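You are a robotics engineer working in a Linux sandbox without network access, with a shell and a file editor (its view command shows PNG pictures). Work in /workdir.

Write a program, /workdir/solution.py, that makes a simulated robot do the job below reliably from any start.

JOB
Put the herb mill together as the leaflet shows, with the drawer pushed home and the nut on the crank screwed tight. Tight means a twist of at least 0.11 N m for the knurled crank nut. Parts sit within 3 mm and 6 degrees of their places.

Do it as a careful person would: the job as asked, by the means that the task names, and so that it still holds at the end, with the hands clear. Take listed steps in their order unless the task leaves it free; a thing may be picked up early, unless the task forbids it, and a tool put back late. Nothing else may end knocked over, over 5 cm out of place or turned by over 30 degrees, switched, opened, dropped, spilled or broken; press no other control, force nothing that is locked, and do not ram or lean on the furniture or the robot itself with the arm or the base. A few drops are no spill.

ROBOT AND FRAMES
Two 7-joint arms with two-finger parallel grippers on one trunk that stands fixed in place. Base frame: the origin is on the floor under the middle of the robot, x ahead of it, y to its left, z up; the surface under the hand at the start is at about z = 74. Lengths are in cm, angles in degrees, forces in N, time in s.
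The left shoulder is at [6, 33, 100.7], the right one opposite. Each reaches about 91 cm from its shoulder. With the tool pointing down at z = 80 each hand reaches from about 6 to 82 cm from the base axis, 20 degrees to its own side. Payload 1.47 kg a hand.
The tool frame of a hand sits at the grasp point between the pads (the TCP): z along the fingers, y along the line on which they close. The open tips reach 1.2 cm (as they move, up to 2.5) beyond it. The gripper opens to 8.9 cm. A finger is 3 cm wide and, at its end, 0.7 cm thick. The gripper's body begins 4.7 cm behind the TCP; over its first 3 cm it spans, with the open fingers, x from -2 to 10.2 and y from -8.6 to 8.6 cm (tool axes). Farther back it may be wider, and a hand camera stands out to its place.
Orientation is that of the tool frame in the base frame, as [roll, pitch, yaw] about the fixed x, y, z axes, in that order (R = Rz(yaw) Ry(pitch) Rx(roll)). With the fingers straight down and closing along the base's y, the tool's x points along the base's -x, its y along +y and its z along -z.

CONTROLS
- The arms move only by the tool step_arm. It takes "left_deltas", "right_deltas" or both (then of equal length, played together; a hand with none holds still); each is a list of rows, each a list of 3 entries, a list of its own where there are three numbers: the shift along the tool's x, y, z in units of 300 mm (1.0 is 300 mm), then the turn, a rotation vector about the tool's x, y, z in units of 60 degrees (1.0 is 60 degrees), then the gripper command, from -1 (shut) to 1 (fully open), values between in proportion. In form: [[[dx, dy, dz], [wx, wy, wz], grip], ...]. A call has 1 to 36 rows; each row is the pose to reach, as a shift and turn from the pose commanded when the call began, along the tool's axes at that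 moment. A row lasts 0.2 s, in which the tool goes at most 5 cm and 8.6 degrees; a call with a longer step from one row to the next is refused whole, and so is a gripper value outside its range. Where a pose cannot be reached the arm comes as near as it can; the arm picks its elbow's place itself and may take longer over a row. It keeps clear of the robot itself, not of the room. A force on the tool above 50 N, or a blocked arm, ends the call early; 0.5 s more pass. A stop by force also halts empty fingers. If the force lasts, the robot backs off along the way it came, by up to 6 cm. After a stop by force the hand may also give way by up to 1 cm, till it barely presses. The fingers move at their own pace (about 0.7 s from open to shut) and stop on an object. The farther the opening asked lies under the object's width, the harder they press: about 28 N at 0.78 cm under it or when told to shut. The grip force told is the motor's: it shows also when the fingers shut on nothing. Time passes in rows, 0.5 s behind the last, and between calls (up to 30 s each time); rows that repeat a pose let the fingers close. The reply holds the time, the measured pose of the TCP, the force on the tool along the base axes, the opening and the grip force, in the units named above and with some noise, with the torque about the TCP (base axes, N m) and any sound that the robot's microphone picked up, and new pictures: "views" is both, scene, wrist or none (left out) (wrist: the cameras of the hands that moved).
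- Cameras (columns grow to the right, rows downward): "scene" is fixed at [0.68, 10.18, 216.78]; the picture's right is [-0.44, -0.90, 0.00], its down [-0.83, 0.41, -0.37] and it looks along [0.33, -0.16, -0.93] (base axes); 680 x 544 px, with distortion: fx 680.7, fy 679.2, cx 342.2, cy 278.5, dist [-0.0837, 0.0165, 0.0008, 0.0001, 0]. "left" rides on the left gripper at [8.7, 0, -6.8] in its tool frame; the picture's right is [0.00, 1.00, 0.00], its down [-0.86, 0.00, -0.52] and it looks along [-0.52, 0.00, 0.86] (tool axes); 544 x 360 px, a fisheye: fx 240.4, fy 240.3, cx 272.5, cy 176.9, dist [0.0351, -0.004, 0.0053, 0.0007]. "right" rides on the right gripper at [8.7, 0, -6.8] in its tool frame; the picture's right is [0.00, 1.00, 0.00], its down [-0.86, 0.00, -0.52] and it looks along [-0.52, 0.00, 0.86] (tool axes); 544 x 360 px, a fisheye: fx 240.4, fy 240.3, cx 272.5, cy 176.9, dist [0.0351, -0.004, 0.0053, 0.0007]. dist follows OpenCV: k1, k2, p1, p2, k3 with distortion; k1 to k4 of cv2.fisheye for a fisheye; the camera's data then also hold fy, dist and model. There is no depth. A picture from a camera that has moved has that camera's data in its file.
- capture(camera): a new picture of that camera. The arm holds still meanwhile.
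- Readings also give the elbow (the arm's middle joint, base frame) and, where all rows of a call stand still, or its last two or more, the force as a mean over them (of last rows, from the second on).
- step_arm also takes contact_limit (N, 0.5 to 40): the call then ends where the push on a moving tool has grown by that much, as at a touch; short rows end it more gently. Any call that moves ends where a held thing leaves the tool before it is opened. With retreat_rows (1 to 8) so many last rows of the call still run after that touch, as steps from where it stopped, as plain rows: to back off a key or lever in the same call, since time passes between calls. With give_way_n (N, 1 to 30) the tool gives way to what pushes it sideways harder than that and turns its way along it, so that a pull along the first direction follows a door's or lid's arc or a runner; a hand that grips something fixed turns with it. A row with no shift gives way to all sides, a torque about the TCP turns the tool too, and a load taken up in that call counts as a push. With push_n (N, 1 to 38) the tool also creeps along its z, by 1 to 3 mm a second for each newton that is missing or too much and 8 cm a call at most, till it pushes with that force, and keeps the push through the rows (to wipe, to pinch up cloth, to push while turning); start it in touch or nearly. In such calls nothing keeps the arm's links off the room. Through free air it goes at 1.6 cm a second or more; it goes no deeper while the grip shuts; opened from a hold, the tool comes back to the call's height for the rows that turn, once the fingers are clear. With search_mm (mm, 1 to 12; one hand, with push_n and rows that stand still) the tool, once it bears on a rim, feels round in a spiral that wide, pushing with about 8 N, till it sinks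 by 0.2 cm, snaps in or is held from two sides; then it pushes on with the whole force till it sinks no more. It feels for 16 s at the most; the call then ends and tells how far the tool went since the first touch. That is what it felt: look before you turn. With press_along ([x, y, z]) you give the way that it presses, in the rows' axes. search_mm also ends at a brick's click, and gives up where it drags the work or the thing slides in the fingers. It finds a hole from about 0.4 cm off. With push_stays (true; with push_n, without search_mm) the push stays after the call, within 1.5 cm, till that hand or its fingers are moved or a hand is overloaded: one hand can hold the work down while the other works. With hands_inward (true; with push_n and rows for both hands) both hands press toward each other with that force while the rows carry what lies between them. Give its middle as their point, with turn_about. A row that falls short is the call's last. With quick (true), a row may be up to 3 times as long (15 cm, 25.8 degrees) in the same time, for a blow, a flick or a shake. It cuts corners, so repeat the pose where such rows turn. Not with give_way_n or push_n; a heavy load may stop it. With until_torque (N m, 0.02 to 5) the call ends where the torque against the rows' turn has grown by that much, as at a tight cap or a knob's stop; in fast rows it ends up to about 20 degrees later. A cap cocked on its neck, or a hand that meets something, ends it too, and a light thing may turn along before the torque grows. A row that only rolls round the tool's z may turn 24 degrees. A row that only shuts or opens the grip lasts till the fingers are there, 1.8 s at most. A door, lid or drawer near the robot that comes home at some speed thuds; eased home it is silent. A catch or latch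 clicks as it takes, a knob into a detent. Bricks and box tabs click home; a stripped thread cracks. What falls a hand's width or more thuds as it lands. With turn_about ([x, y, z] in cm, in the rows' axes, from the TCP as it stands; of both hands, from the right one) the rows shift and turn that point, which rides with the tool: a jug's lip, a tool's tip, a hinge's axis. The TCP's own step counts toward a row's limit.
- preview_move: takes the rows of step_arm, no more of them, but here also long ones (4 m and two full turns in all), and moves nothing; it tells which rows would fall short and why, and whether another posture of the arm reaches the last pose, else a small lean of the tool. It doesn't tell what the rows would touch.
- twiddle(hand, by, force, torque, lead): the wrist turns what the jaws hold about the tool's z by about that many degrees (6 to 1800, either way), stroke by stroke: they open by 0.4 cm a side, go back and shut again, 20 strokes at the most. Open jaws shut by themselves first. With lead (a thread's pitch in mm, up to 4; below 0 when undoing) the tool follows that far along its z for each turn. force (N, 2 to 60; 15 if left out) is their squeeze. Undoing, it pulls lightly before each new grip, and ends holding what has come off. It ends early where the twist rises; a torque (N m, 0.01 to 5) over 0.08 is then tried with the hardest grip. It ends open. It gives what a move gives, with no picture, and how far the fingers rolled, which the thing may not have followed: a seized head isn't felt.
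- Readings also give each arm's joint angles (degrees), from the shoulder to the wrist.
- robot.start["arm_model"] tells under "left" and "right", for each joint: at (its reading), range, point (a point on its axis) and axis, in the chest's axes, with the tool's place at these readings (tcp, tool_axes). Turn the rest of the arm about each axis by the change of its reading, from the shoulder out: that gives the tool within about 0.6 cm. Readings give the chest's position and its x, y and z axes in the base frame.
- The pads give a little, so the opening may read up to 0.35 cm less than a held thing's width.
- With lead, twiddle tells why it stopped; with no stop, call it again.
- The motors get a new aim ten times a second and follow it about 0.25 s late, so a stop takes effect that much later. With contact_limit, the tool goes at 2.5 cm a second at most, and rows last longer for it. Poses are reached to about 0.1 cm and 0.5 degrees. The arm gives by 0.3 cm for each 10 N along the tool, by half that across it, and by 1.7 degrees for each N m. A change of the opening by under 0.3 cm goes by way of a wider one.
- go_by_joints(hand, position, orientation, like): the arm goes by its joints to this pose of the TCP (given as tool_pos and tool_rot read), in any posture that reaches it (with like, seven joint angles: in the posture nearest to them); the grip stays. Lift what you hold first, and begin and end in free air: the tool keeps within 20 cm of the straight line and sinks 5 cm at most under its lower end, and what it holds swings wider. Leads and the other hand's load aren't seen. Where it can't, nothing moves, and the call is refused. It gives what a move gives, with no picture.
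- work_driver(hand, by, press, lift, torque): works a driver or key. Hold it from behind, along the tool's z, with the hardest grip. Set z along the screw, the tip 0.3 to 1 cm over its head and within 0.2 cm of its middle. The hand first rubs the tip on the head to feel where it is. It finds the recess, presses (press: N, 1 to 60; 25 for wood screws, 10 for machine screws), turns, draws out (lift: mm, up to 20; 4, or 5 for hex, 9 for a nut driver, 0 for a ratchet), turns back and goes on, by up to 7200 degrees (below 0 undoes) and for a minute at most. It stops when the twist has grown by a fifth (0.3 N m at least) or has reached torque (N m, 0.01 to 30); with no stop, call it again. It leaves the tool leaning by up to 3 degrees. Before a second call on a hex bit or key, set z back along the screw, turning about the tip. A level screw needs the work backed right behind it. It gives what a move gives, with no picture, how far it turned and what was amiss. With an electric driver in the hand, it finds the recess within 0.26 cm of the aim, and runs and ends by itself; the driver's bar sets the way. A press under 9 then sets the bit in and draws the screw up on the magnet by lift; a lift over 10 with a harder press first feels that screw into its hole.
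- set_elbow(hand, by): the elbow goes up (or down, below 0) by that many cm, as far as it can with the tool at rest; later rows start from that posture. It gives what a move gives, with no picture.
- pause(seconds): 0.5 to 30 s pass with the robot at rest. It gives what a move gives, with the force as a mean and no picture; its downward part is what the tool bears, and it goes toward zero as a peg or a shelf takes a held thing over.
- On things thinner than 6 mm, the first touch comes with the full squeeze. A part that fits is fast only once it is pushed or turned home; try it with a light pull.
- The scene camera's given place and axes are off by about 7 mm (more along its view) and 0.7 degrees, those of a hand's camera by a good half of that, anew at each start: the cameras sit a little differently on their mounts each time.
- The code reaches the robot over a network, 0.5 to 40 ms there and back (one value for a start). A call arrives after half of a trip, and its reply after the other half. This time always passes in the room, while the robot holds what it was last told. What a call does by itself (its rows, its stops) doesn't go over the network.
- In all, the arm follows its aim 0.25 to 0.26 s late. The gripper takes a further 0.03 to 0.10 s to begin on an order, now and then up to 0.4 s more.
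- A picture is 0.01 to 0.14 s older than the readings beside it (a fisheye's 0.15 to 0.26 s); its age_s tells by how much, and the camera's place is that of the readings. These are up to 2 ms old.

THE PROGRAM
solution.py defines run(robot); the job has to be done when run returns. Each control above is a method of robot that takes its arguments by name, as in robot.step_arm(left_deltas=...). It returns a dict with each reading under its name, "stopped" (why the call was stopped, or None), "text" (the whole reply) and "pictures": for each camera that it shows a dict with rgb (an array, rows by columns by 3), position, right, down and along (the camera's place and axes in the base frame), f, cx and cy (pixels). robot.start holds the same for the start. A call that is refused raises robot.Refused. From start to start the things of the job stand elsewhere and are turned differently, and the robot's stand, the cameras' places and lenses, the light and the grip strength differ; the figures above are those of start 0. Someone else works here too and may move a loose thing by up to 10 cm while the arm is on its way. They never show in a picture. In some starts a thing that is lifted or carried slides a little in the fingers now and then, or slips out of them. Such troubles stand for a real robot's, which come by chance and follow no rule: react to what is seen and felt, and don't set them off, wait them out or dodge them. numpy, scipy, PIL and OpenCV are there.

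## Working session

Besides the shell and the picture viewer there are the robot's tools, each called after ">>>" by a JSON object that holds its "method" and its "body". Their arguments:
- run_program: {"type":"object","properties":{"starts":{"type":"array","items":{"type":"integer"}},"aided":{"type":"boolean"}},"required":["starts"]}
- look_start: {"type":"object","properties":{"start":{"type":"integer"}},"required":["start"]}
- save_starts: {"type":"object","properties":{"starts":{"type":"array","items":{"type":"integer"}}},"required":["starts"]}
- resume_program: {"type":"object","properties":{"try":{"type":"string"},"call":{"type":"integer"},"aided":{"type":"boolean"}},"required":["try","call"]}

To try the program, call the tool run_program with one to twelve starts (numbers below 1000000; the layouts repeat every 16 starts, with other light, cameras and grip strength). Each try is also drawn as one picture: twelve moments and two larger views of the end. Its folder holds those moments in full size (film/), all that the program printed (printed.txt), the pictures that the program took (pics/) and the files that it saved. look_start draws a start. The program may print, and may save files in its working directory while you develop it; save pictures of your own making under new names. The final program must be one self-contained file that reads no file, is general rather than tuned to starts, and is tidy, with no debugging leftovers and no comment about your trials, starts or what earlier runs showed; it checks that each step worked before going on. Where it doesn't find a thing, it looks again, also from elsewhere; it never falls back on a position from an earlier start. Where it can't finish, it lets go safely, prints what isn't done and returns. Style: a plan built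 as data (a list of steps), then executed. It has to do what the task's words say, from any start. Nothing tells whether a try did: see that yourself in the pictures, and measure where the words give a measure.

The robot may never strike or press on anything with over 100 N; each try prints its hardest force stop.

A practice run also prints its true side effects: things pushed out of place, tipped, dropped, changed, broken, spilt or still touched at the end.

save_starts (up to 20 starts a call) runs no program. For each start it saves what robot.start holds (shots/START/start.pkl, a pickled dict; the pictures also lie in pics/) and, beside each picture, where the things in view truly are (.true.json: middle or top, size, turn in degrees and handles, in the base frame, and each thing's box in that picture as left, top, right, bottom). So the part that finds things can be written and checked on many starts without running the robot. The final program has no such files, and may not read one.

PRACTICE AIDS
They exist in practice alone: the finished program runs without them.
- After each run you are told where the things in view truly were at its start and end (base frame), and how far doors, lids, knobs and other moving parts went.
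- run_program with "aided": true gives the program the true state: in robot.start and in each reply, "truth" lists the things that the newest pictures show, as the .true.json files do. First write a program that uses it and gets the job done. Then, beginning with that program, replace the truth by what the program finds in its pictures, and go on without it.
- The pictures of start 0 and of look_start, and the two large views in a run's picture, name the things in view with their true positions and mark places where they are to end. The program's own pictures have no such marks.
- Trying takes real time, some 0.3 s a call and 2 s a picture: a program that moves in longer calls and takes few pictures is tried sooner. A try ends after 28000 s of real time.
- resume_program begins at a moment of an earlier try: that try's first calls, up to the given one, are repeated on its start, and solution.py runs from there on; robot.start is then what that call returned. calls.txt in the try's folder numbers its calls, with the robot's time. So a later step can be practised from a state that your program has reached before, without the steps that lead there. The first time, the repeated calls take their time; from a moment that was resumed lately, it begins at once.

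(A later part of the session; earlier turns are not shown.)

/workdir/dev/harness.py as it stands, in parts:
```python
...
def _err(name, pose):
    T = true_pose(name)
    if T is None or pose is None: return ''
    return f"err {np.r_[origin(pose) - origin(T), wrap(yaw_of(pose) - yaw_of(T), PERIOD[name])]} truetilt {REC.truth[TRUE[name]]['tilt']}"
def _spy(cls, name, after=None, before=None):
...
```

```bash
cd /workdir/dev && grep -h "measure check_seat\|measure inspect\|measure check_in_hand" ../runs/015_start*/log.txt | sed 's/  */ /g; s/truetilt/tt/' | cut -d']' -f2- | sort -k2,3 -s | cut -c1-170
```

```text
 measure check_in_hand cover 0.78 [44.72 -0.42 95.8 ] yaw 76.9 tilt 0.2 moved [ 0.01 -0.1 0.08] err [ 0.02 -0.12 0.1 -0. ] tt 0
 measure check_in_hand cover 0.41 [44.7 -0.45 95.1 ] yaw 76.9 tilt 1.5 moved [-0.02 -0.12 -0.13] err [-0. -0.15 -0.6 0. ] tt 0
 measure check_in_hand cover 0.73 [58.64 -1.44 95.85] yaw 49.1 tilt 0.1 moved [ 0.01 -0.04 0.02] err [-0.06 -0.04 0.05 -0. ] tt 0
 measure check_in_hand cover 0.39 [58.58 -1.51 95.01] yaw 49.1 tilt 1.6 moved [-0.05 -0.1 -0.32] err [-0.12 -0.11 -0.79 -0. ] tt 0
 measure check_in_hand cover 0.75 [42.71 10.19 95.97] yaw 67.6 tilt 0.4 moved [ 0. -0.04 0.03] err [ 0.01 -0.01 0.07 0. ] tt 0
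 measure check_in_hand cover 0.39 [42.68 10.13 95.61] yaw 67.6 tilt 3.7 moved [-0.03 -0.1 0.17] err [-0.02 -0.07 -0.29 -0. ] tt 0
 measure check_in_hand crank 0.67 [44.89 -0.38 95.65] yaw -149.0 tilt 1.7 moved [-0.15 -0.16 -0.08] err [-0.18 -0.18 -0.05 0.02] tt 0
 measure check_in_hand crank 0.50 [45.04 -0.3 95.22] yaw -149.0 tilt 6.9 moved [-0.01 -0.08 -0.01] err [-0.04 -0.11 -0.48 -0.02] tt 0
 measure check_in_hand crank 0.70 [58.65 -1.2 95.74] yaw 4.6 tilt 0.5 moved [ 0.08 -0.04 0.04] err [-0.07 -0.07 0.04 -0.38] tt 0
 measure check_in_hand crank 0.70 [58.65 -1.2 95.74] yaw 4.6 tilt 0.5 moved [ 0.08 -0.04 0.54] err [-0.07 -0.07 0.04 -0.38] tt 0
 measure check_in_hand crank 0.66 [42.65 10.11 96.01] yaw -19.8 tilt 0.5 moved [ 0.01 -0.03 0.17] err [-0.07 -0.06 0.21 0.21] tt 1
 measure check_in_hand crank 0.55 [42.89 10.03 95.51] yaw -19.9 tilt 3.8 moved [ 0.24 -0.11 0.17] err [ 0.17 -0.14 -0.29 0.14] tt 1
 measure check_in_hand drawer 0.60 [61.93 -4.7 76.28] yaw 68.8 tilt 0.7 moved [-0.03 0.02 -0.03] err [-0.07 0. 0.08 -0.18] tt 0
 measure check_in_hand drawer 0.60 [61.92 -4.69 76.27] yaw 68.8 tilt 0.7 moved [-0.03 0.02 0.47] err [-0.08 0.01 0.07 -0.19] tt 0
 measure check_in_hand drawer 0.69 [34.09 -7.32 76.22] yaw -58.0 tilt 0.2 moved [-0.01 -0.03 -0.02] err [-0.11 -0.12 0.02 -0.04] tt 0
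 measure check_in_hand drawer 0.43 [34.03 -7.24 75.8 ] yaw -57.4 tilt 0.6 moved [-0.07 0.05 0.06] err [-0.17 -0.04 -0.4 0.6 ] tt 0
 measure check_in_hand drawer 0.40 [45.47 -2.4 76.16] yaw -84.2 tilt 2.2 moved [ 0.05 0.04 -0.12] err [-0.03 0. 1.06 1.81] tt 4
 measure check_in_hand drawer 0.64 [45.23 -2.49 75.51] yaw -85.8 tilt 2.9 moved [-0.2 -0.05 -0.27] err [-0.27 -0.09 0.41 0.16] tt 4
 measure check_in_hand drawer 0.66 [30.21 15.35 76.23] yaw -112.2 tilt 0.3 moved [-0.14 0.05 0.03] err [-0.09 0.05 0.03 -0.16] tt 0
 measure check_in_hand drawer 0.42 [30.24 15.43 75.79] yaw -111.5 tilt 0.7 moved [-0.1 0.14 0.09] err [-0.06 0.13 -0.41 0.48] tt 0
 measure check_in_hand hopper 0.67 [44.92 -0.57 86.78] yaw 32.3 tilt 0.5 moved [-0.01 -0.05 0.09] err [ 0.02 -0.07 0.08 0. ] tt 0
 measure check_in_hand hopper 0.45 [44.83 -0.66 86.48] yaw 32.3 tilt 0.7 moved [-0.1 -0.14 0.29] err [-0.07 -0.16 -0.22 -0. ] tt 0
 measure check_in_hand hopper 0.70 [58.65 -1.31 86.45] yaw 49.8 tilt 0.4 moved [-0.1 -0.01 -0.28] err [ 0.05 -0.01 0.05 -0. ] tt 0
 measure check_in_hand hopper 0.53 [58.55 -1.27 86.29] yaw 49.8 tilt 2.0 moved [-0.2 0.04 0.06] err [-0.05 0.03 -0.11 -0. ] tt 0
 measure check_in_hand hopper 0.65 [42.25 10.22 86.89] yaw -22.2 tilt 0.2 moved [ 0. -0.07 0.07] err [ 0.05 -0.08 0.09 0. ] tt 0
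 measure check_in_hand hopper 0.44 [42.16 10.32 86.64] yaw -22.2 tilt 1.0 moved [-0.09 0.03 0.32] err [-0.04 0.02 -0.16 0. ] tt 0
 measure check_in_hand nut 0.78 [45.23 -0.46 95.88] yaw -172.5 tilt 0.5 moved [ 0.07 -0.09 -0.15] err [ 0.13 -0.16 -0.02 0. ] tt 1
 measure check_in_hand nut 0.79 [45.23 -0.48 95.86] yaw -172.5 tilt 0.5 moved [ 0.08 -0.1 0.34] err [ 0.13 -0.18 -0.04 -0. ] tt 1
 measure check_in_hand nut 0.80 [58.66 -1.32 95.83] yaw 163.8 tilt 0.4 moved [ 0.03 -0.03 -0.07] err [ 0.06 -0.12 -0.07 -0. ] tt 1
 measure check_in_hand nut 0.79 [58.66 -1.33 95.83] yaw 163.8 tilt 0.2 moved [ 0.03 -0.05 0.42] err [ 0.06 -0.13 -0.07 0. ] tt 1
 measure check_in_hand nut 0.87 [42.68 10.17 96.1 ] yaw 77.6 tilt 1.9 moved [ 0.05 -0.17 -0.05] err [-0.02 -0.13 -0.1 0. ] tt 0
 measure check_in_hand nut 0.43 [42.59 10.32 95.67] yaw 77.6 tilt 1.5 moved [-0.04 -0.02 0.01] err [-0.11 0.02 -0.53 -0. ] tt 0
 measure check_in_hand ring burr 0.69 [49.89 0.08 85.67] yaw -111.0 tilt 1.7 moved [0.16 0. 0.08] err [ 0.09 -0.02 0.17 0.98] tt 1
 measure check_in_hand ring burr 0.40 [49.53 0.05 84.99] yaw -111.3 tilt 0.7 moved [-0.2 -0.03 -0.1 ] err [-0.27 -0.05 -0.51 0.7 ] tt 1
 measure check_in_hand ring burr 0.64 [45.16 -0.61 85.55] yaw -58.0 tilt 1.4 moved [-0. -0.06 0.06] err [-0.04 -0.01 0.15 -0.03] tt 0
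 measure check_in_hand ring burr 0.49 [45.06 -0.17 84.88] yaw -57.2 tilt 0.5 moved [-0.11 0.38 -0.12] err [-0.14 0.43 -0.52 0.8 ] tt 0
 measure check_in_hand ring burr 0.65 [58.57 -1.19 85.44] yaw -85.6 tilt 1.7 moved [ 0.1 -0.01 0.04] err [-0.03 0.01 0.14 0.4 ] tt 1
 measure check_in_hand ring burr 0.46 [58.15 -1.25 84.78] yaw -85.6 tilt 0.2 moved [-0.32 -0.07 -0.12] err [-0.45 -0.05 -0.52 0.41] tt 1
 measure check_in_hand ring burr 0.65 [42.35 10.07 85.6 ] yaw 67.7 tilt 0.4 moved [-0.03 -0.04 0.07] err [-0.05 -0.03 0.1 -0.27] tt 1
 measure check_in_hand ring burr 0.51 [42.35 10.18 85.24] yaw 67.5 tilt 3.5 moved [-0.02 0.07 0.21] err [-0.05 0.08 -0.26 -0.51] tt 1
 measure check_in_hand spindle 0.59 [49.68 0.2 85.31] yaw 68.9 tilt 1.3 moved [0. 0.03 0.23] err [-0.02 0. 0.21 -0.1 ] tt 0
 measure check_in_hand spindle 0.49 [49.58 0.28 85.21] yaw 68.9 tilt 3.4 moved [-0.1 0.1 0.63] err [-0.12 0.08 0.11 -0.07] tt 0
 measure check_in_hand spindle 0.73 [44.91 -0.61 85.05] yaw 32.2 tilt 0.4 moved [-0.02 0. -0.02] err [ 0.01 -0.01 0.05 0.18] tt 1
 measure check_in_hand spindle 0.63 [44.89 -0.45 85.18] yaw 32.3 tilt 4.3 moved [-0.04 0.16 0.6 ] err [-0.01 0.15 0.18 0.25] tt 1
 measure check_in_hand spindle 0.63 [45.03 -0.55 85.03] yaw 32.4 tilt 0.8 moved [0.07 0.06 0.04] err [-0.17 -0.05 0.03 3.39] tt 1
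 measure check_in_hand spindle 0.58 [44.95 -0.6 84.94] yaw 32.3 tilt 2.4 moved [-0.01 0. 0.46] err [-0.25 -0.1 -0.06 3.33] tt 1
 measure check_in_hand spindle 0.73 [58.44 -1.26 84.94] yaw 94.3 tilt 0.9 moved [ 0.07 -0.01 0.04] err [0.04 0.04 0.04 0.28] tt 1
 measure check_in_hand spindle 0.59 [58.17 -1.26 84.58] yaw 94.3 tilt 2.2 moved [-0.2 -0.01 0.17] err [-0.23 0.04 -0.32 0.3 ] tt 1
 measure check_in_hand spindle 0.68 [58.43 -1.33 84.82] yaw 94.8 tilt 0.5 moved [ 0.07 0.03 -0.2 ] err [-0.07 -0.03 -0.08 1.8 ] tt 0
 measure check_in_hand spindle 0.62 [58.43 -1.32 85.07] yaw 94.8 tilt 2.1 moved [0.07 0.04 0.55] err [-0.07 -0.02 0.17 1.81] tt 0
 measure check_in_hand spindle 0.58 [42.69 10.14 84.71] yaw 68.0 tilt 2.1 moved [ 0.19 -0.08 -0.1 ] err [ 0.09 -0.06 -0.09 0.01] tt 1
 measure check_in_hand spindle 0.53 [42.58 10.17 85.13] yaw 67.9 tilt 3.9 moved [ 0.08 -0.06 0.82] err [-0.02 -0.03 0.33 -0.12] tt 1
 measure check_seat cover 0.79 [45.1 -0.32 89.36] yaw 77.4 tilt 0.4 moved [ 0.04 -0.02 0.16] err [ 0.1 0.08 0.16 -0. ] tt 0
 measure check_seat cover 0.79 [58.55 -1.3 89.28] yaw 49.1 tilt 0.1 moved [ 0.03 -0.02 0.08] err [ 0.05 -0.1 0.08 -0. ] tt 0
 measure check_seat cover 0.78 [42.63 10.32 89.22] yaw 67.6 tilt 0.2 moved [0.01 0. 0.02] err [0.03 0.02 0.02 0. ] tt 0
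 measure check_seat crank 0.79 [44.89 -0.64 91.69] yaw -151.3 tilt 7.7 moved [-0.06 -0.03 -0.06] err [ 0.05 -0.03 1.09 -0.32] tt 9
 measure check_seat crank 0.64 [58.56 -1.28 91.91] yaw 3.5 tilt 10.1 moved [-0.06 0.02 0.16] err [-0.35 0.01 1.41 0.45] tt 9
 measure check_seat crank 0.61 [42.67 10.25 91.81] yaw -21.7 tilt 10.6 moved [-0.09 0.05 0.06] err [-0.37 0.13 1.31 -0.66] tt 10
 measure check_seat hopper 0.79 [45.07 -0.34 84.18] yaw 32.3 tilt 0.5 moved [ 0.03 0.05 -0.02] err [-0.03 -0.04 -0.02 -0. ] tt 0
 measure check_seat hopper 0.80 [58.66 -1.33 84.32] yaw 49.8 tilt 0.7 moved [0.05 0.05 0.12] err [ 0.06 -0.03 0.12 0. ] tt 0
 measure check_seat hopper 0.71 [42.61 10.29 84.14] yaw -22.2 tilt 0.5 moved [-0.09 0.04 -0.06] err [-0.09 -0.01 -0.06 0. ] tt 0
 measure check_seat ring burr 0.77 [49.69 0.15 82.97] yaw -111.1 tilt 2.3 moved [-0.13 0.02 -0.03] err [-0.01 0.05 -0.03 -0.12] tt 0
 measure check_seat ring burr 0.84 [45.03 -0.42 82.95] yaw -57.6 tilt 2.9 moved [-0.02 0.05 -0.05] err [-0.07 0.08 -0.05 0.42] tt 0
 measure check_seat ring burr 0.87 [58.38 -1.3 82.84] yaw -86.2 tilt 1.1 moved [-0.11 -0. -0.16] err [-0.12 -0. -0.16 -0.21] tt 0
 measure check_seat ring burr 0.75 [42.6 10.26 83.09] yaw 67.7 tilt 0.3 moved [-0.01 -0.06 0.09] err [ 0. -0.04 0.09 -0.33] tt 0
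 measure check_seat spindle 0.58 [49.73 0.36 81.53] yaw 70.1 tilt 2.0 moved [-0.02 0.16 0.53] err [0.03 0.16 0.53 1.09] tt 0
 measure check_seat spindle 0.72 [45.03 -0.41 81.31] yaw 33.4 tilt 1.1 moved [0.05 0.1 0.31] err [0.03 0.09 0.31 1.37] tt 0
 measure check_seat spindle 0.69 [45.02 -0.43 81.23] yaw 31.2 tilt 0.6 moved [-0.06 -0.06 0.23] err [ 0.02 -0.03 0.23 2.19] tt 0
 measure check_seat spindle 0.69 [45.01 -0.43 81.23] yaw 31.2 tilt 0.7 moved [-0. -0. 0.] err [ 0.01 -0.03 0.23 2.19] tt 0
 measure check_seat spindle 0.63 [44.94 -0.46 81.23] yaw 31.1 tilt 1.2 moved [ 0. -0. 0.01] err [-0.06 -0.06 0.23 2.14] tt 0
 measure check_seat spindle 0.65 [45. -0.37 81.23] yaw 31.2 tilt 0.7 moved [-0. -0. 0.] err [-0. 0.03 0.23 2.23] tt 0
 measure check_seat spindle 0.62 [45.03 -0.43 81.23] yaw 31.2 tilt 0.3 moved [-0. 0. 0.] err [ 0.03 -0.03 0.23 2.15] tt 0
 measure check_seat spindle 0.73 [58.5 -1.28 81.31] yaw 92.3 tilt 1.4 moved [0.01 0.01 0.31] err [-0. 0.02 0.31 -1.65] tt 0
 measure check_seat spindle 0.63 [58.52 -1.37 81.18] yaw 94.3 tilt 0.9 moved [ 0.05 -0.01 0.18] err [ 0.02 -0.07 0.18 1.31] tt 0
 measure check_seat spindle 0.63 [58.52 -1.36 81.18] yaw 94.3 tilt 0.9 moved [0. 0. 0.] err [ 0.02 -0.06 0.18 1.31] tt 0
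 measure check_seat spindle 0.73 [58.56 -1.36 81.18] yaw 94.3 tilt 0.4 moved [-0. 0.01 0. ] err [ 0.06 -0.06 0.18 1.26] tt 0
 measure check_seat spindle 0.60 [58.54 -1.24 81.18] yaw 94.2 tilt 0.5 moved [ 0. -0. 0.] err [0.04 0.06 0.18 1.24] tt 0
 measure check_seat spindle 0.57 [58.57 -1.31 81.18] yaw 94.3 tilt 0.3 moved [-0. -0. 0.] err [-0.03 -0.01 0.18 1.29] tt 1
 measure check_seat spindle 0.62 [42.65 10.29 81.29] yaw 70.1 tilt 1.2 moved [-0.05 -0.07 0.29] err [ 0.05 -0.01 0.29 1.13] tt 0
 measure check_seat spindle 0.62 [42.64 10.28 81.29] yaw 70.1 tilt 1.2 moved [-0. -0.01 0. ] err [ 0.04 -0.02 0.29 1.13] tt 0
 measure check_seat spindle 0.56 [42.63 10.21 81.29] yaw 70.0 tilt 0.9 moved [0.01 0. 0. ] err [ 0.03 -0.09 0.29 1.03] tt 0
 measure check_seat spindle 0.50 [42.66 10.23 81.29] yaw 70.1 tilt 0.4 moved [ 0. -0. -0.] err [ 0.06 -0.07 0.29 1.13] tt 0
 measure check_seat spindle 0.58 [42.71 10.22 81.29] yaw 70.1 tilt 1.1 moved [ 0. -0. 0.] err [ 0.01 -0.08 0.29 1.09] tt 1
 measure inspect cover 0.71 [45.09 -0.49 89.33] yaw -57.7 tilt 0.9 moved [ 0.07 -0.16 0.13] err [ 0.09 0.01 0.13 -0. ] tt 0
 measure inspect cover 0.75 [58.44 -1.29 89.16] yaw -85.6 tilt 1.1 moved [-0.09 0.05 -0.04] err [-0.06 0.01 -0.04 -0. ] tt 0
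 measure inspect cover 0.68 [42.62 10.32 89.21] yaw -112.1 tilt 0.9 moved [ 0.06 -0.04 0.01] err [ 0.02 0.02 0.01 -0. ] tt 0
 measure inspect crank 0.61 [45.07 -0.46 91.98] yaw -53.6 tilt 4.7 moved [ 0.05 -0.13 0.23] err [ 0.04 -0.06 0.28 0.44] tt 0
 measure inspect crank 0.65 [58.45 -1.33 91.7 ] yaw -82.4 tilt 1.3 moved [-0.08 0.01 -0.05] err [-0.03 0.01 -0. -0.43] tt 0
 measure inspect crank 0.64 [42.61 10.28 91.78] yaw -109.0 tilt 1.0 moved [ 0.05 -0.08 0.03] err [ 0.06 -0.04 0.08 -1.01] tt 0
 measure inspect hopper 0.78 [45.1 -0.33 84.42] yaw -57.6 tilt 1.4 moved [ 0.08 -0. 0.22] err [ 0.1 0.07 0.22 -0. ] tt 0
 measure inspect hopper 0.75 [58.65 -1.3 84.57] yaw -85.6 tilt 1.6 moved [0.12 0.04 0.37] err [ 0.05 0. 0.37 -0. ] tt 0
 measure inspect hopper 0.52 [42.77 10.35 84.7 ] yaw -112.1 tilt 0.5 moved [ 0.21 -0. 0.5 ] err [ 0.07 0.05 0.5 -0. ] tt 0
 measure inspect hopper 0.54 [42.8 10.33 84.75] yaw -112.1 tilt 0.8 moved [ 0.24 -0.03 0.55] err [0.1 0.03 0.55 0. ] tt 0
 measure inspect hopper 0.51 [42.78 10.36 84.72] yaw -112.1 tilt 1.1 moved [0.22 0. 0.52] err [ 0.08 0.06 0.52 -0. ] tt 0
 measure inspect hopper 0.51 [42.8 10.34 84.73] yaw -112.1 tilt 1.5 moved [ 0.24 -0.01 0.53] err [0.1 0.04 0.53 0. ] tt 0
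 measure inspect hopper 0.52 [42.76 10.37 84.74] yaw -112.1 tilt 0.8 moved [0.2 0.02 0.54] err [0.06 0.07 0.54 0. ] tt 0
 measure inspect hopper 0.63 [42.79 10.32 84.53] yaw -112.1 tilt 1.3 moved [ 0.23 -0.03 0.33] err [ 0.09 0.02 0.33 -0. ] tt 0
 measure inspect nut 0.87 [45.06 -0.47 92.78] yaw -57.6 tilt 0.3 moved [ 0.05 -0.14 0.1 ] err [ 0.06 -0.07 0.08 -0. ] tt 0
 measure inspect nut 0.86 [58.48 -1.33 92.67] yaw -85.6 tilt 1.5 moved [-0.05 0.01 -0.01] err [-0.02 -0.03 -0.03 -0. ] tt 0
 measure inspect nut 0.79 [42.58 10.24 92.64] yaw -112.1 tilt 0.5 moved [ 0.02 -0.11 -0.04] err [-0.02 -0.06 -0.06 -0. ] tt 0
```

```bash
cd /workdir && ls runs | tr '\n' ' '; echo; grep -l "left the tool" runs/*/*.txt; grep -h "left the tool\|thud" runs/*/*.txt | cut -c1-250 | head -20; ls runs/015_start3; head -30 runs/015_start3/calls.txt
```

```text
002_start2 003_start2 004_start12 005_start12 006_start3 007_start8 008_start1 008_start14 008_start8 009_start0 009_start1 009_start10 009_start11 009_start13 009_start14 009_start2 009_start4 009_start5 009_start6 009_start7 009_start9 010_start8 012_start24 012_start40 012_start56 012_start8 013_start16 013_start17 013_start18 013_start19 013_start20 013_start21 013_start22 013_start23 014_start25 014_start26 014_start27 014_start28 014_start29 014_start30 014_start31 014_start72 015_start0 015_start12 015_start3 015_start8 
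runs/004_start12/printed.txt
runs/007_start8/log.txt
runs/009_start1/log.txt
runs/009_start11/log.txt
runs/009_start13/log.txt
lift: t=105.6 p=[45.08 -0.24 86.66] e=[0. 0. 0.] rot=[179.9, 0.1, -57.9] F=[-0.4, 0.2, -0.2] T=[-0.01, 0.0, 0.0] w=0.0 gf=20.4 q=[20.6, 16.0, 21.0, 115.3, -7.3, 50.0, -12.4] ["left joints allow a turn about the tool's z of: [190.0, -190.0]", 'stopped
   !! ['right hand out of reach, approached as far as the arm can: row 2 (row 2: the arm is stretched; short by 2.0 cm and 0.0 degrees)', 'stopped in row 3 (right hand): the held thing left the tool; the commanded pose is now the measured one']
over knurled crank nut: t=165.8 p=[73.74 -6.74 81.7 ] e=[0. 0. 0.] rot=[179.5, -0.9, 36.0] F=[0.6, 0.6, 4.2] T=[-0.04, 0.12, -0.04] w=0.01 gf=19.4 ['right hand out of reach, approached as far as the arm can: row 2 (row 2: the arm is stretched; short 
twiddle: t=444.4 p=[42.84 10.39 97.3 ] e=[-0.01 -0.02 -0.15] rot=[-179.6, 0.2, 75.9] F=[0.2, -0.5, 0.0] T=[0.02, -0.01, -0.02] w=0.0 gf=22.1 ['heard: thud', 'fingers rolled: 150.0', 'strokes: 2', 'stopped: the grip shut on nothing']
back: t=35.6 p=[70.84 -1.79 83.92] e=[0. 0. 0.] rot=[179.8, -24.5, 4.0] F=[1.6, -0.6, -0.8] T=[0.02, 0.01, 0.02] w=6.02 gf=0.1 ['stopped in row 1 (right hand): the held thing left the tool']
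back: t=32.5 p=[67.73 -6.43 83.68] e=[0. 0. 0.] rot=[179.7, -24.2, 25.3] F=[4.9, 0.6, -2.8] T=[0.09, -0.1, 0.01] w=5.92 gf=0.1 ['stopped in row 1 (right hand): the held thing left the tool']
back: t=33.2 p=[72.58 12.54 83.91] e=[0. 0. 0.] rot=[-179.5, -24.2, -16.3] F=[0.2, 0.4, 0.9] T=[0.0, -0.04, -0.01] w=6.22 gf=0.2 ['stopped in row 1 (left hand): the held thing left the tool']
calls.txt
film
film.png
log.txt
meas.pkl
pics
printed.txt
rec.pkl
solution.py
1 6.3 s step_arm
2 12.5 s step_arm
3 15.1 s step_arm
4 15.1 s capture
5 15.2 s capture
6 18.3 s step_arm
7 18.3 s capture
8 18.3 s capture
9 21.8 s step_arm
10 21.8 s capture
11 21.8 s capture
12 24.9 s step_arm
13 24.9 s capture
14 24.9 s capture
15 33.9 s step_arm
16 35.9 s go_by_joints
17 39.3 s step_arm
18 39.3 s capture
19 43.3 s step_arm
20 43.3 s capture
21 47.4 s step_arm
22 47.4 s capture
23 52.7 s step_arm
24 57.7 s step_arm
25 57.7 s capture
26 61.8 s step_arm
27 61.8 s capture
28 65.9 s step_arm
29 65.9 s capture
30 73.7 s step_arm
```

```bash
cd /workdir && ls runs/006_start3; cut -c1-200 runs/006_start3/printed.txt | head -70; echo; grep -n "left the tool" -B6 runs/007_start8/log.txt | cut -c1-260; grep -n "left the tool" -B4 runs/004_start12/printed.txt | cut -c1-400
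```

```text
calls.txt
film
film.png
log.txt
pics
printed.txt
shots.pkl
solution.py

48-   truth mill crank [42.5, 10.3, 95.8] -112.0 0 [93.9, 97.7]
49-   truth mill crank [33.8, -7.4, 75.2] 70.0 90 [73.9, 76.4]
50-   truth herb mill body [42.6, 10.3, 78.8] -112.0 0 [74.0, 83.7]
51-   !! ['right hand out of reach, approached as far as the arm can: row 8 (row 8: the arm is stretched; short by 3.7 cm and 5.0 degrees)']
52-   !! ['right hand out of reach, approached as far as the arm can: row 19 (row 19: the arm is stretched; short by 0.8 cm and 0.0 degrees)']
53-shut knurled crank nut: t=164.8 p=[73.58 -6.83 78.27] e=[0.11 0.01 0.33] rot=[179.8, 0.0, 36.1] F=[0.3, 0.4, 5.0] T=[-0.01, -0.02, -0.03] w=0.01 gf=22.0 []
54:   !! ['right hand out of reach, approached as far as the arm can: row 2 (row 2: the arm is stretched; short by 2.0 cm and 0.0 degrees)', 'stopped in row 3 (right hand): the held thing left the tool; the commanded pose is now the measured one']
55:over knurled crank nut: t=165.8 p=[73.74 -6.74 81.7 ] e=[0. 0. 0.] rot=[179.5, -0.9, 36.0] F=[0.6, 0.6, 4.2] T=[-0.04, 0.12, -0.04] w=0.01 gf=19.4 ['right hand out of reach, approached as far as the arm can: row 2 (row 2: the arm is stretched; short by 2.0 
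33-front: t=86.2 p=[30.87 -4.91 87.96] e=[-0.03  0.23  0.1 ] rot=[179.8, 29.9, -167.9] F=[0.3, -0.3, -1.1] T=[0.0, -0.03, 0.01] w=8.89 gf=0.1 q=[32.2, 2.6, 35.8, 133.5, -43.8, 48.1, -68.9] ["left joints allow a turn about the tool's z of: [100.0, -240.0]"] 
34-above: t=94.4 p=[45.07 -0.43 87.96] e=[ 0.07 -0.03 -0.04] rot=[180.0, 0.0, -58.2] F=[0.9, -0.7, 0.0] T=[0.02, 0.02, -0.01] w=6.49 gf=0.0 q=[20.5, 15.0, 21.3, 114.4, -6.8, 51.8, -12.8] ["left joints allow a turn about the tool's z of: [190.0, -190.0]"] 
35-touch plate: t=101.3 p=[45.08 -0.25 85.01] e=[0. 0. 0.] rot=[180.0, 0.0, -58.2] F=[0.6, 0.2, -0.3] T=[-0.01, -0.02, -0.03] w=6.49 gf=0.1 q=[20.8, 17.5, 20.7, 116.3, -8.3, 47.5, -11.9] ["left joints allow a turn about the tool's z of: [190.0, -200.0]", "stopped in row 32 (left hand): the force on the tool changed by as much as was asked; the commanded pose now lies on the row's line, as far alon
36-grip collar: t=103.3 p=[44.92 -0.34 85.34] e=[-0.16 -0.09  0.03] rot=[179.9, 0.1, -58.1] F=[-2.9, 0.1, -0.1] T=[0.13, -0.22, 0.31] w=5.59 gf=28.2 q=[20.9, 17.2, 20.8, 116.1, -8.0, 48.2, -11.8] ["left joints allow a turn about the tool's z of: [190.0, -200.0]"] 
37:lift: t=105.6 p=[45.08 -0.24 86.66] e=[0. 0. 0.] rot=[179.9, 0.1, -57.9] F=[-0.4, 0.2, -0.2] T=[-0.01, 0.0, 0.0] w=0.0 gf=20.4 q=[20.6, 16.0, 21.0, 115.3, -7.3, 50.0, -12.4] ["left joints allow a turn about the tool's z of: [190.0, -190.0]", 'stopped in row 9 (left hand): the held thing left the tool; the commanded pose is now the measured one'] stopped in row 9 (left hand): the held thing left
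```

```bash
cd /workdir && cut -c1-220 runs/006_start3/log.txt | grep -v "^ *!!" | head -90
```

```text
dict_keys(['stopped', 'text', 'taken', 'truth', 'pictures']) taken
ring burr: t=82.0 p=[44.19  8.55 76.86] e=[-0.01  0.05  0.06] rot=[-179.8, 0.1, 173.4] F=[-0.1, 0.0, 0.0] T=[-0.01, 0.01, 0.0] w=7.03 gf=0.1 []
shut: t=83.3 p=[44.19  8.54 76.86] e=[-0.01  0.04  0.06] rot=[-179.7, 0.1, 173.4] F=[-0.5, 0.3, 0.1] T=[-0.03, -0.01, 0.0] w=4.54 gf=27.3 []
lift: t=84.4 p=[44.21  8.54 79.82] e=[0.01 0.04 0.02] rot=[-179.7, 0.1, 173.4] F=[0.6, 0.3, -1.0] T=[-0.01, 0.01, 0.04] w=4.54 gf=26.6 []
   truth ring burr [44.1, 6.1, 101.9] -110.0 1 [100.8, 103.1]
back: t=126.3 p=[44.26  8.49 77.1 ] e=[0. 0. 0.] rot=[-179.9, -0.1, 172.8] F=[0.0, 0.1, 0.7] T=[0.05, -0.01, 0.0] w=4.54 gf=27.1 ['stopped in row 15 (left hand): the force on the tool changed by as much as was asked']
   truth ring burr [44.2, 8.5, 75.1] -7.0 0 [74.0, 76.2]
brass hopper: t=159.7 p=[45.6  -3.61 79.36] e=[ 0.   -0.01 -0.04] rot=[-179.6, 0.2, 160.0] F=[1.5, 1.0, 0.8] T=[-0.01, 0.03, 0.01] w=7.99 gf=0.0 ['hardest press of base, trunk or arm so far: 31 N', 'stops so far: 1']
shut: t=161.3 p=[45.61 -3.64 79.38] e=[ 0.01 -0.04 -0.02] rot=[-179.8, 0.1, 160.0] F=[-0.1, -0.2, 0.1] T=[-0.03, -0.01, 0.02] w=5.99 gf=27.0 ['hardest press of base, trunk or arm so far: 31 N', 'stops so far: 1']
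lift: t=162.4 p=[45.52 -3.68 82.33] e=[-0.08 -0.08 -0.07] rot=[-179.8, 0.0, 159.9] F=[-0.3, 0.6, -2.0] T=[0.03, -0.01, 0.01] w=5.99 gf=26.4 ['hardest press of base, trunk or arm so far: 31 N', 'stops so far: 1']
   truth brass hopper [44.0, -6.0, 101.4] 165.0 1 [98.6, 104.2]
back: t=203.4 p=[45.68 -3.61 79.49] e=[ 0.08 -0.01  0.09] rot=[179.7, -0.3, 159.9] F=[-0.6, 0.2, -0.8] T=[0.02, -0.02, -0.01] w=5.99 gf=26.6 ['the left forearm leant on something, up to 17 N', 'hardest press of base, tru
   truth brass hopper [45.6, -3.5, 76.8] 35.0 0 [74.0, 79.6]
knurled crank nut: t=238.6 p=[ 51.08 -14.09  76.72] e=[-0.02  0.01 -0.08] rot=[-179.9, -0.3, 150.1] F=[0.1, -0.6, 0.2] T=[0.01, -0.03, 0.0] w=5.0 gf=0.0 ['the left forearm leant on something, up to 11 N', 'hardest press 
shut: t=240.0 p=[ 51.09 -14.04  76.71] e=[-0.01  0.06 -0.09] rot=[-179.9, -0.3, 150.1] F=[0.4, -0.1, 0.0] T=[0.0, 0.03, 0.02] w=2.78 gf=26.9 ['the left forearm leant on something, up to 11 N', 'hardest press of base, tru
lift: t=241.1 p=[ 51.06 -14.07  79.83] e=[-0.04  0.03  0.03] rot=[-179.9, -0.3, 150.1] F=[0.6, -0.9, -0.1] T=[0.0, -0.02, 0.0] w=2.78 gf=26.9 ['the left forearm leant on something, up to 14 N', 'hardest press of base, tr
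   truth knurled crank nut [44.1, -5.9, 102.2] 107.0 1 [101.2, 103.1]
back: t=281.1 p=[ 51.08 -14.19  76.88] e=[-0.02 -0.09  0.08] rot=[-179.5, -0.1, 150.0] F=[0.2, 0.3, -0.7] T=[-0.03, 0.01, -0.03] w=2.78 gf=27.1 ['the left forearm leant on something, up to 6 N', 'hardest press of base, t
   truth knurled crank nut [51.0, -14.2, 74.9] -34.0 0 [74.0, 75.8]
hopper cover: t=314.1 p=[ 53.51 -38.94  78.4 ] e=[ 0.11 -0.04  0.  ] rot=[179.9, 0.0, 0.0] F=[-0.4, -0.5, -0.3] T=[0.02, 0.04, -0.01] w=4.96 gf=0.0 ['hardest press of base, trunk or arm so far: 108 N', 'stops so far: 3']
shut: t=315.4 p=[ 53.52 -38.93  78.44] e=[ 0.12 -0.03  0.04] rot=[179.9, -0.1, 0.0] F=[-0.7, 0.0, 0.4] T=[0.01, -0.06, 0.01] w=2.54 gf=27.0 ['hardest press of base, trunk or arm so far: 108 N', 'stops so far: 3']
lift: t=316.5 p=[ 53.43 -38.79  81.38] e=[ 0.03  0.11 -0.02] rot=[179.9, -0.1, 0.0] F=[-0.3, 1.0, -0.3] T=[0.0, 0.0, -0.03] w=2.54 gf=27.0 ['hardest press of base, trunk or arm so far: 108 N', 'stops so far: 3']
   truth hopper cover [43.8, -5.9, 100.8] 170.0 1 [99.5, 102.1]
back: t=384.8 p=[ 53.   -36.94  79.16] e=[0. 0. 0.] rot=[180.0, -0.4, 0.3] F=[0.5, -0.4, -0.1] T=[-0.01, 0.0, -0.01] w=2.51 gf=27.2 ['the left forearm leant on something, up to 48 N', 'hardest press of base, trunk or arm
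   truth hopper cover [52.9, -37.0, 76.0] -119.0 0 [74.8, 77.2]
burr spindle: t=408.3 p=[67.82 19.69 86.38] e=[ 0.02 -0.01 -0.02] rot=[-179.9, 0.5, -12.0] F=[-0.3, 0.3, 0.2] T=[-0.01, -0.02, 0.02] w=2.96 gf=0.0 ['hardest press of base, trunk or arm so far: 108 N', 'stops so far: 6']
shut: t=409.4 p=[67.82 19.7  86.39] e=[ 0.02  0.   -0.01] rot=[-180.0, 0.5, -12.0] F=[1.0, -0.2, 0.3] T=[-0.01, 0.01, 0.05] w=1.18 gf=27.3 ['hardest press of base, trunk or arm so far: 108 N', 'stops so far: 6']
lift: t=410.5 p=[67.74 19.65 89.41] e=[-0.06 -0.05  0.01] rot=[-179.9, 0.5, -12.0] F=[-0.8, -0.7, -2.1] T=[0.01, 0.01, 0.02] w=1.18 gf=26.8 ['hardest press of base, trunk or arm so far: 108 N', 'stops so far: 6']
   truth burr spindle [44.1, 6.0, 99.2] -20.0 1 [92.7, 105.6]
back: t=442.4 p=[67.88 19.73 86.45] e=[0.08 0.03 0.05] rot=[-179.9, -0.1, -11.7] F=[-0.9, 0.9, -0.1] T=[0.03, 0.01, -0.01] w=1.18 gf=26.9 ['hardest press of base, trunk or arm so far: 108 N', 'stops so far: 6']
   truth burr spindle [67.9, 19.8, 81.4] -109.0 0 [75.0, 87.9]
powder drawer: t=467.3 p=[67.64 30.64 78.63] e=[ 0.04 -0.06 -0.07] rot=[179.8, 0.2, 17.9] F=[0.6, 0.4, 0.6] T=[0.0, -0.03, 0.02] w=8.86 gf=0.1 ['hardest press of base, trunk or arm so far: 108 N', 'stops so far: 7']
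shut: t=469.1 p=[67.63 30.66 78.65] e=[ 0.03 -0.04 -0.05] rot=[179.8, 0.3, 18.0] F=[-0.5, 0.0, 0.6] T=[0.0, 0.01, 0.0] w=5.59 gf=26.5 ['hardest press of base, trunk or arm so far: 108 N', 'stops so far: 7']
lift: t=470.2 p=[67.6  30.71 81.69] e=[ 0.    0.01 -0.01] rot=[179.9, 0.2, 18.0] F=[-0.2, 0.7, -0.9] T=[-0.04, 0.04, -0.01] w=5.59 gf=27.1 ['hardest press of base, trunk or arm so far: 108 N', 'stops so far: 7']
   truth powder drawer [67.3, 30.8, 77.0] -72.0 0 [74.8, 79.2]
back: t=499.7 p=[67.7  30.71 81.02] e=[0. 0. 0.] rot=[-179.9, 0.3, 18.0] F=[0.0, 0.8, 0.9] T=[0.01, -0.02, 0.05] w=0.01 gf=21.1 ['hardest press of base, trunk or arm so far: 108 N', 'stops so far: 7', 'stopped in row 7 (
   truth powder drawer [63.3, 24.1, 77.0] -73.0 0 [74.8, 79.2]
```

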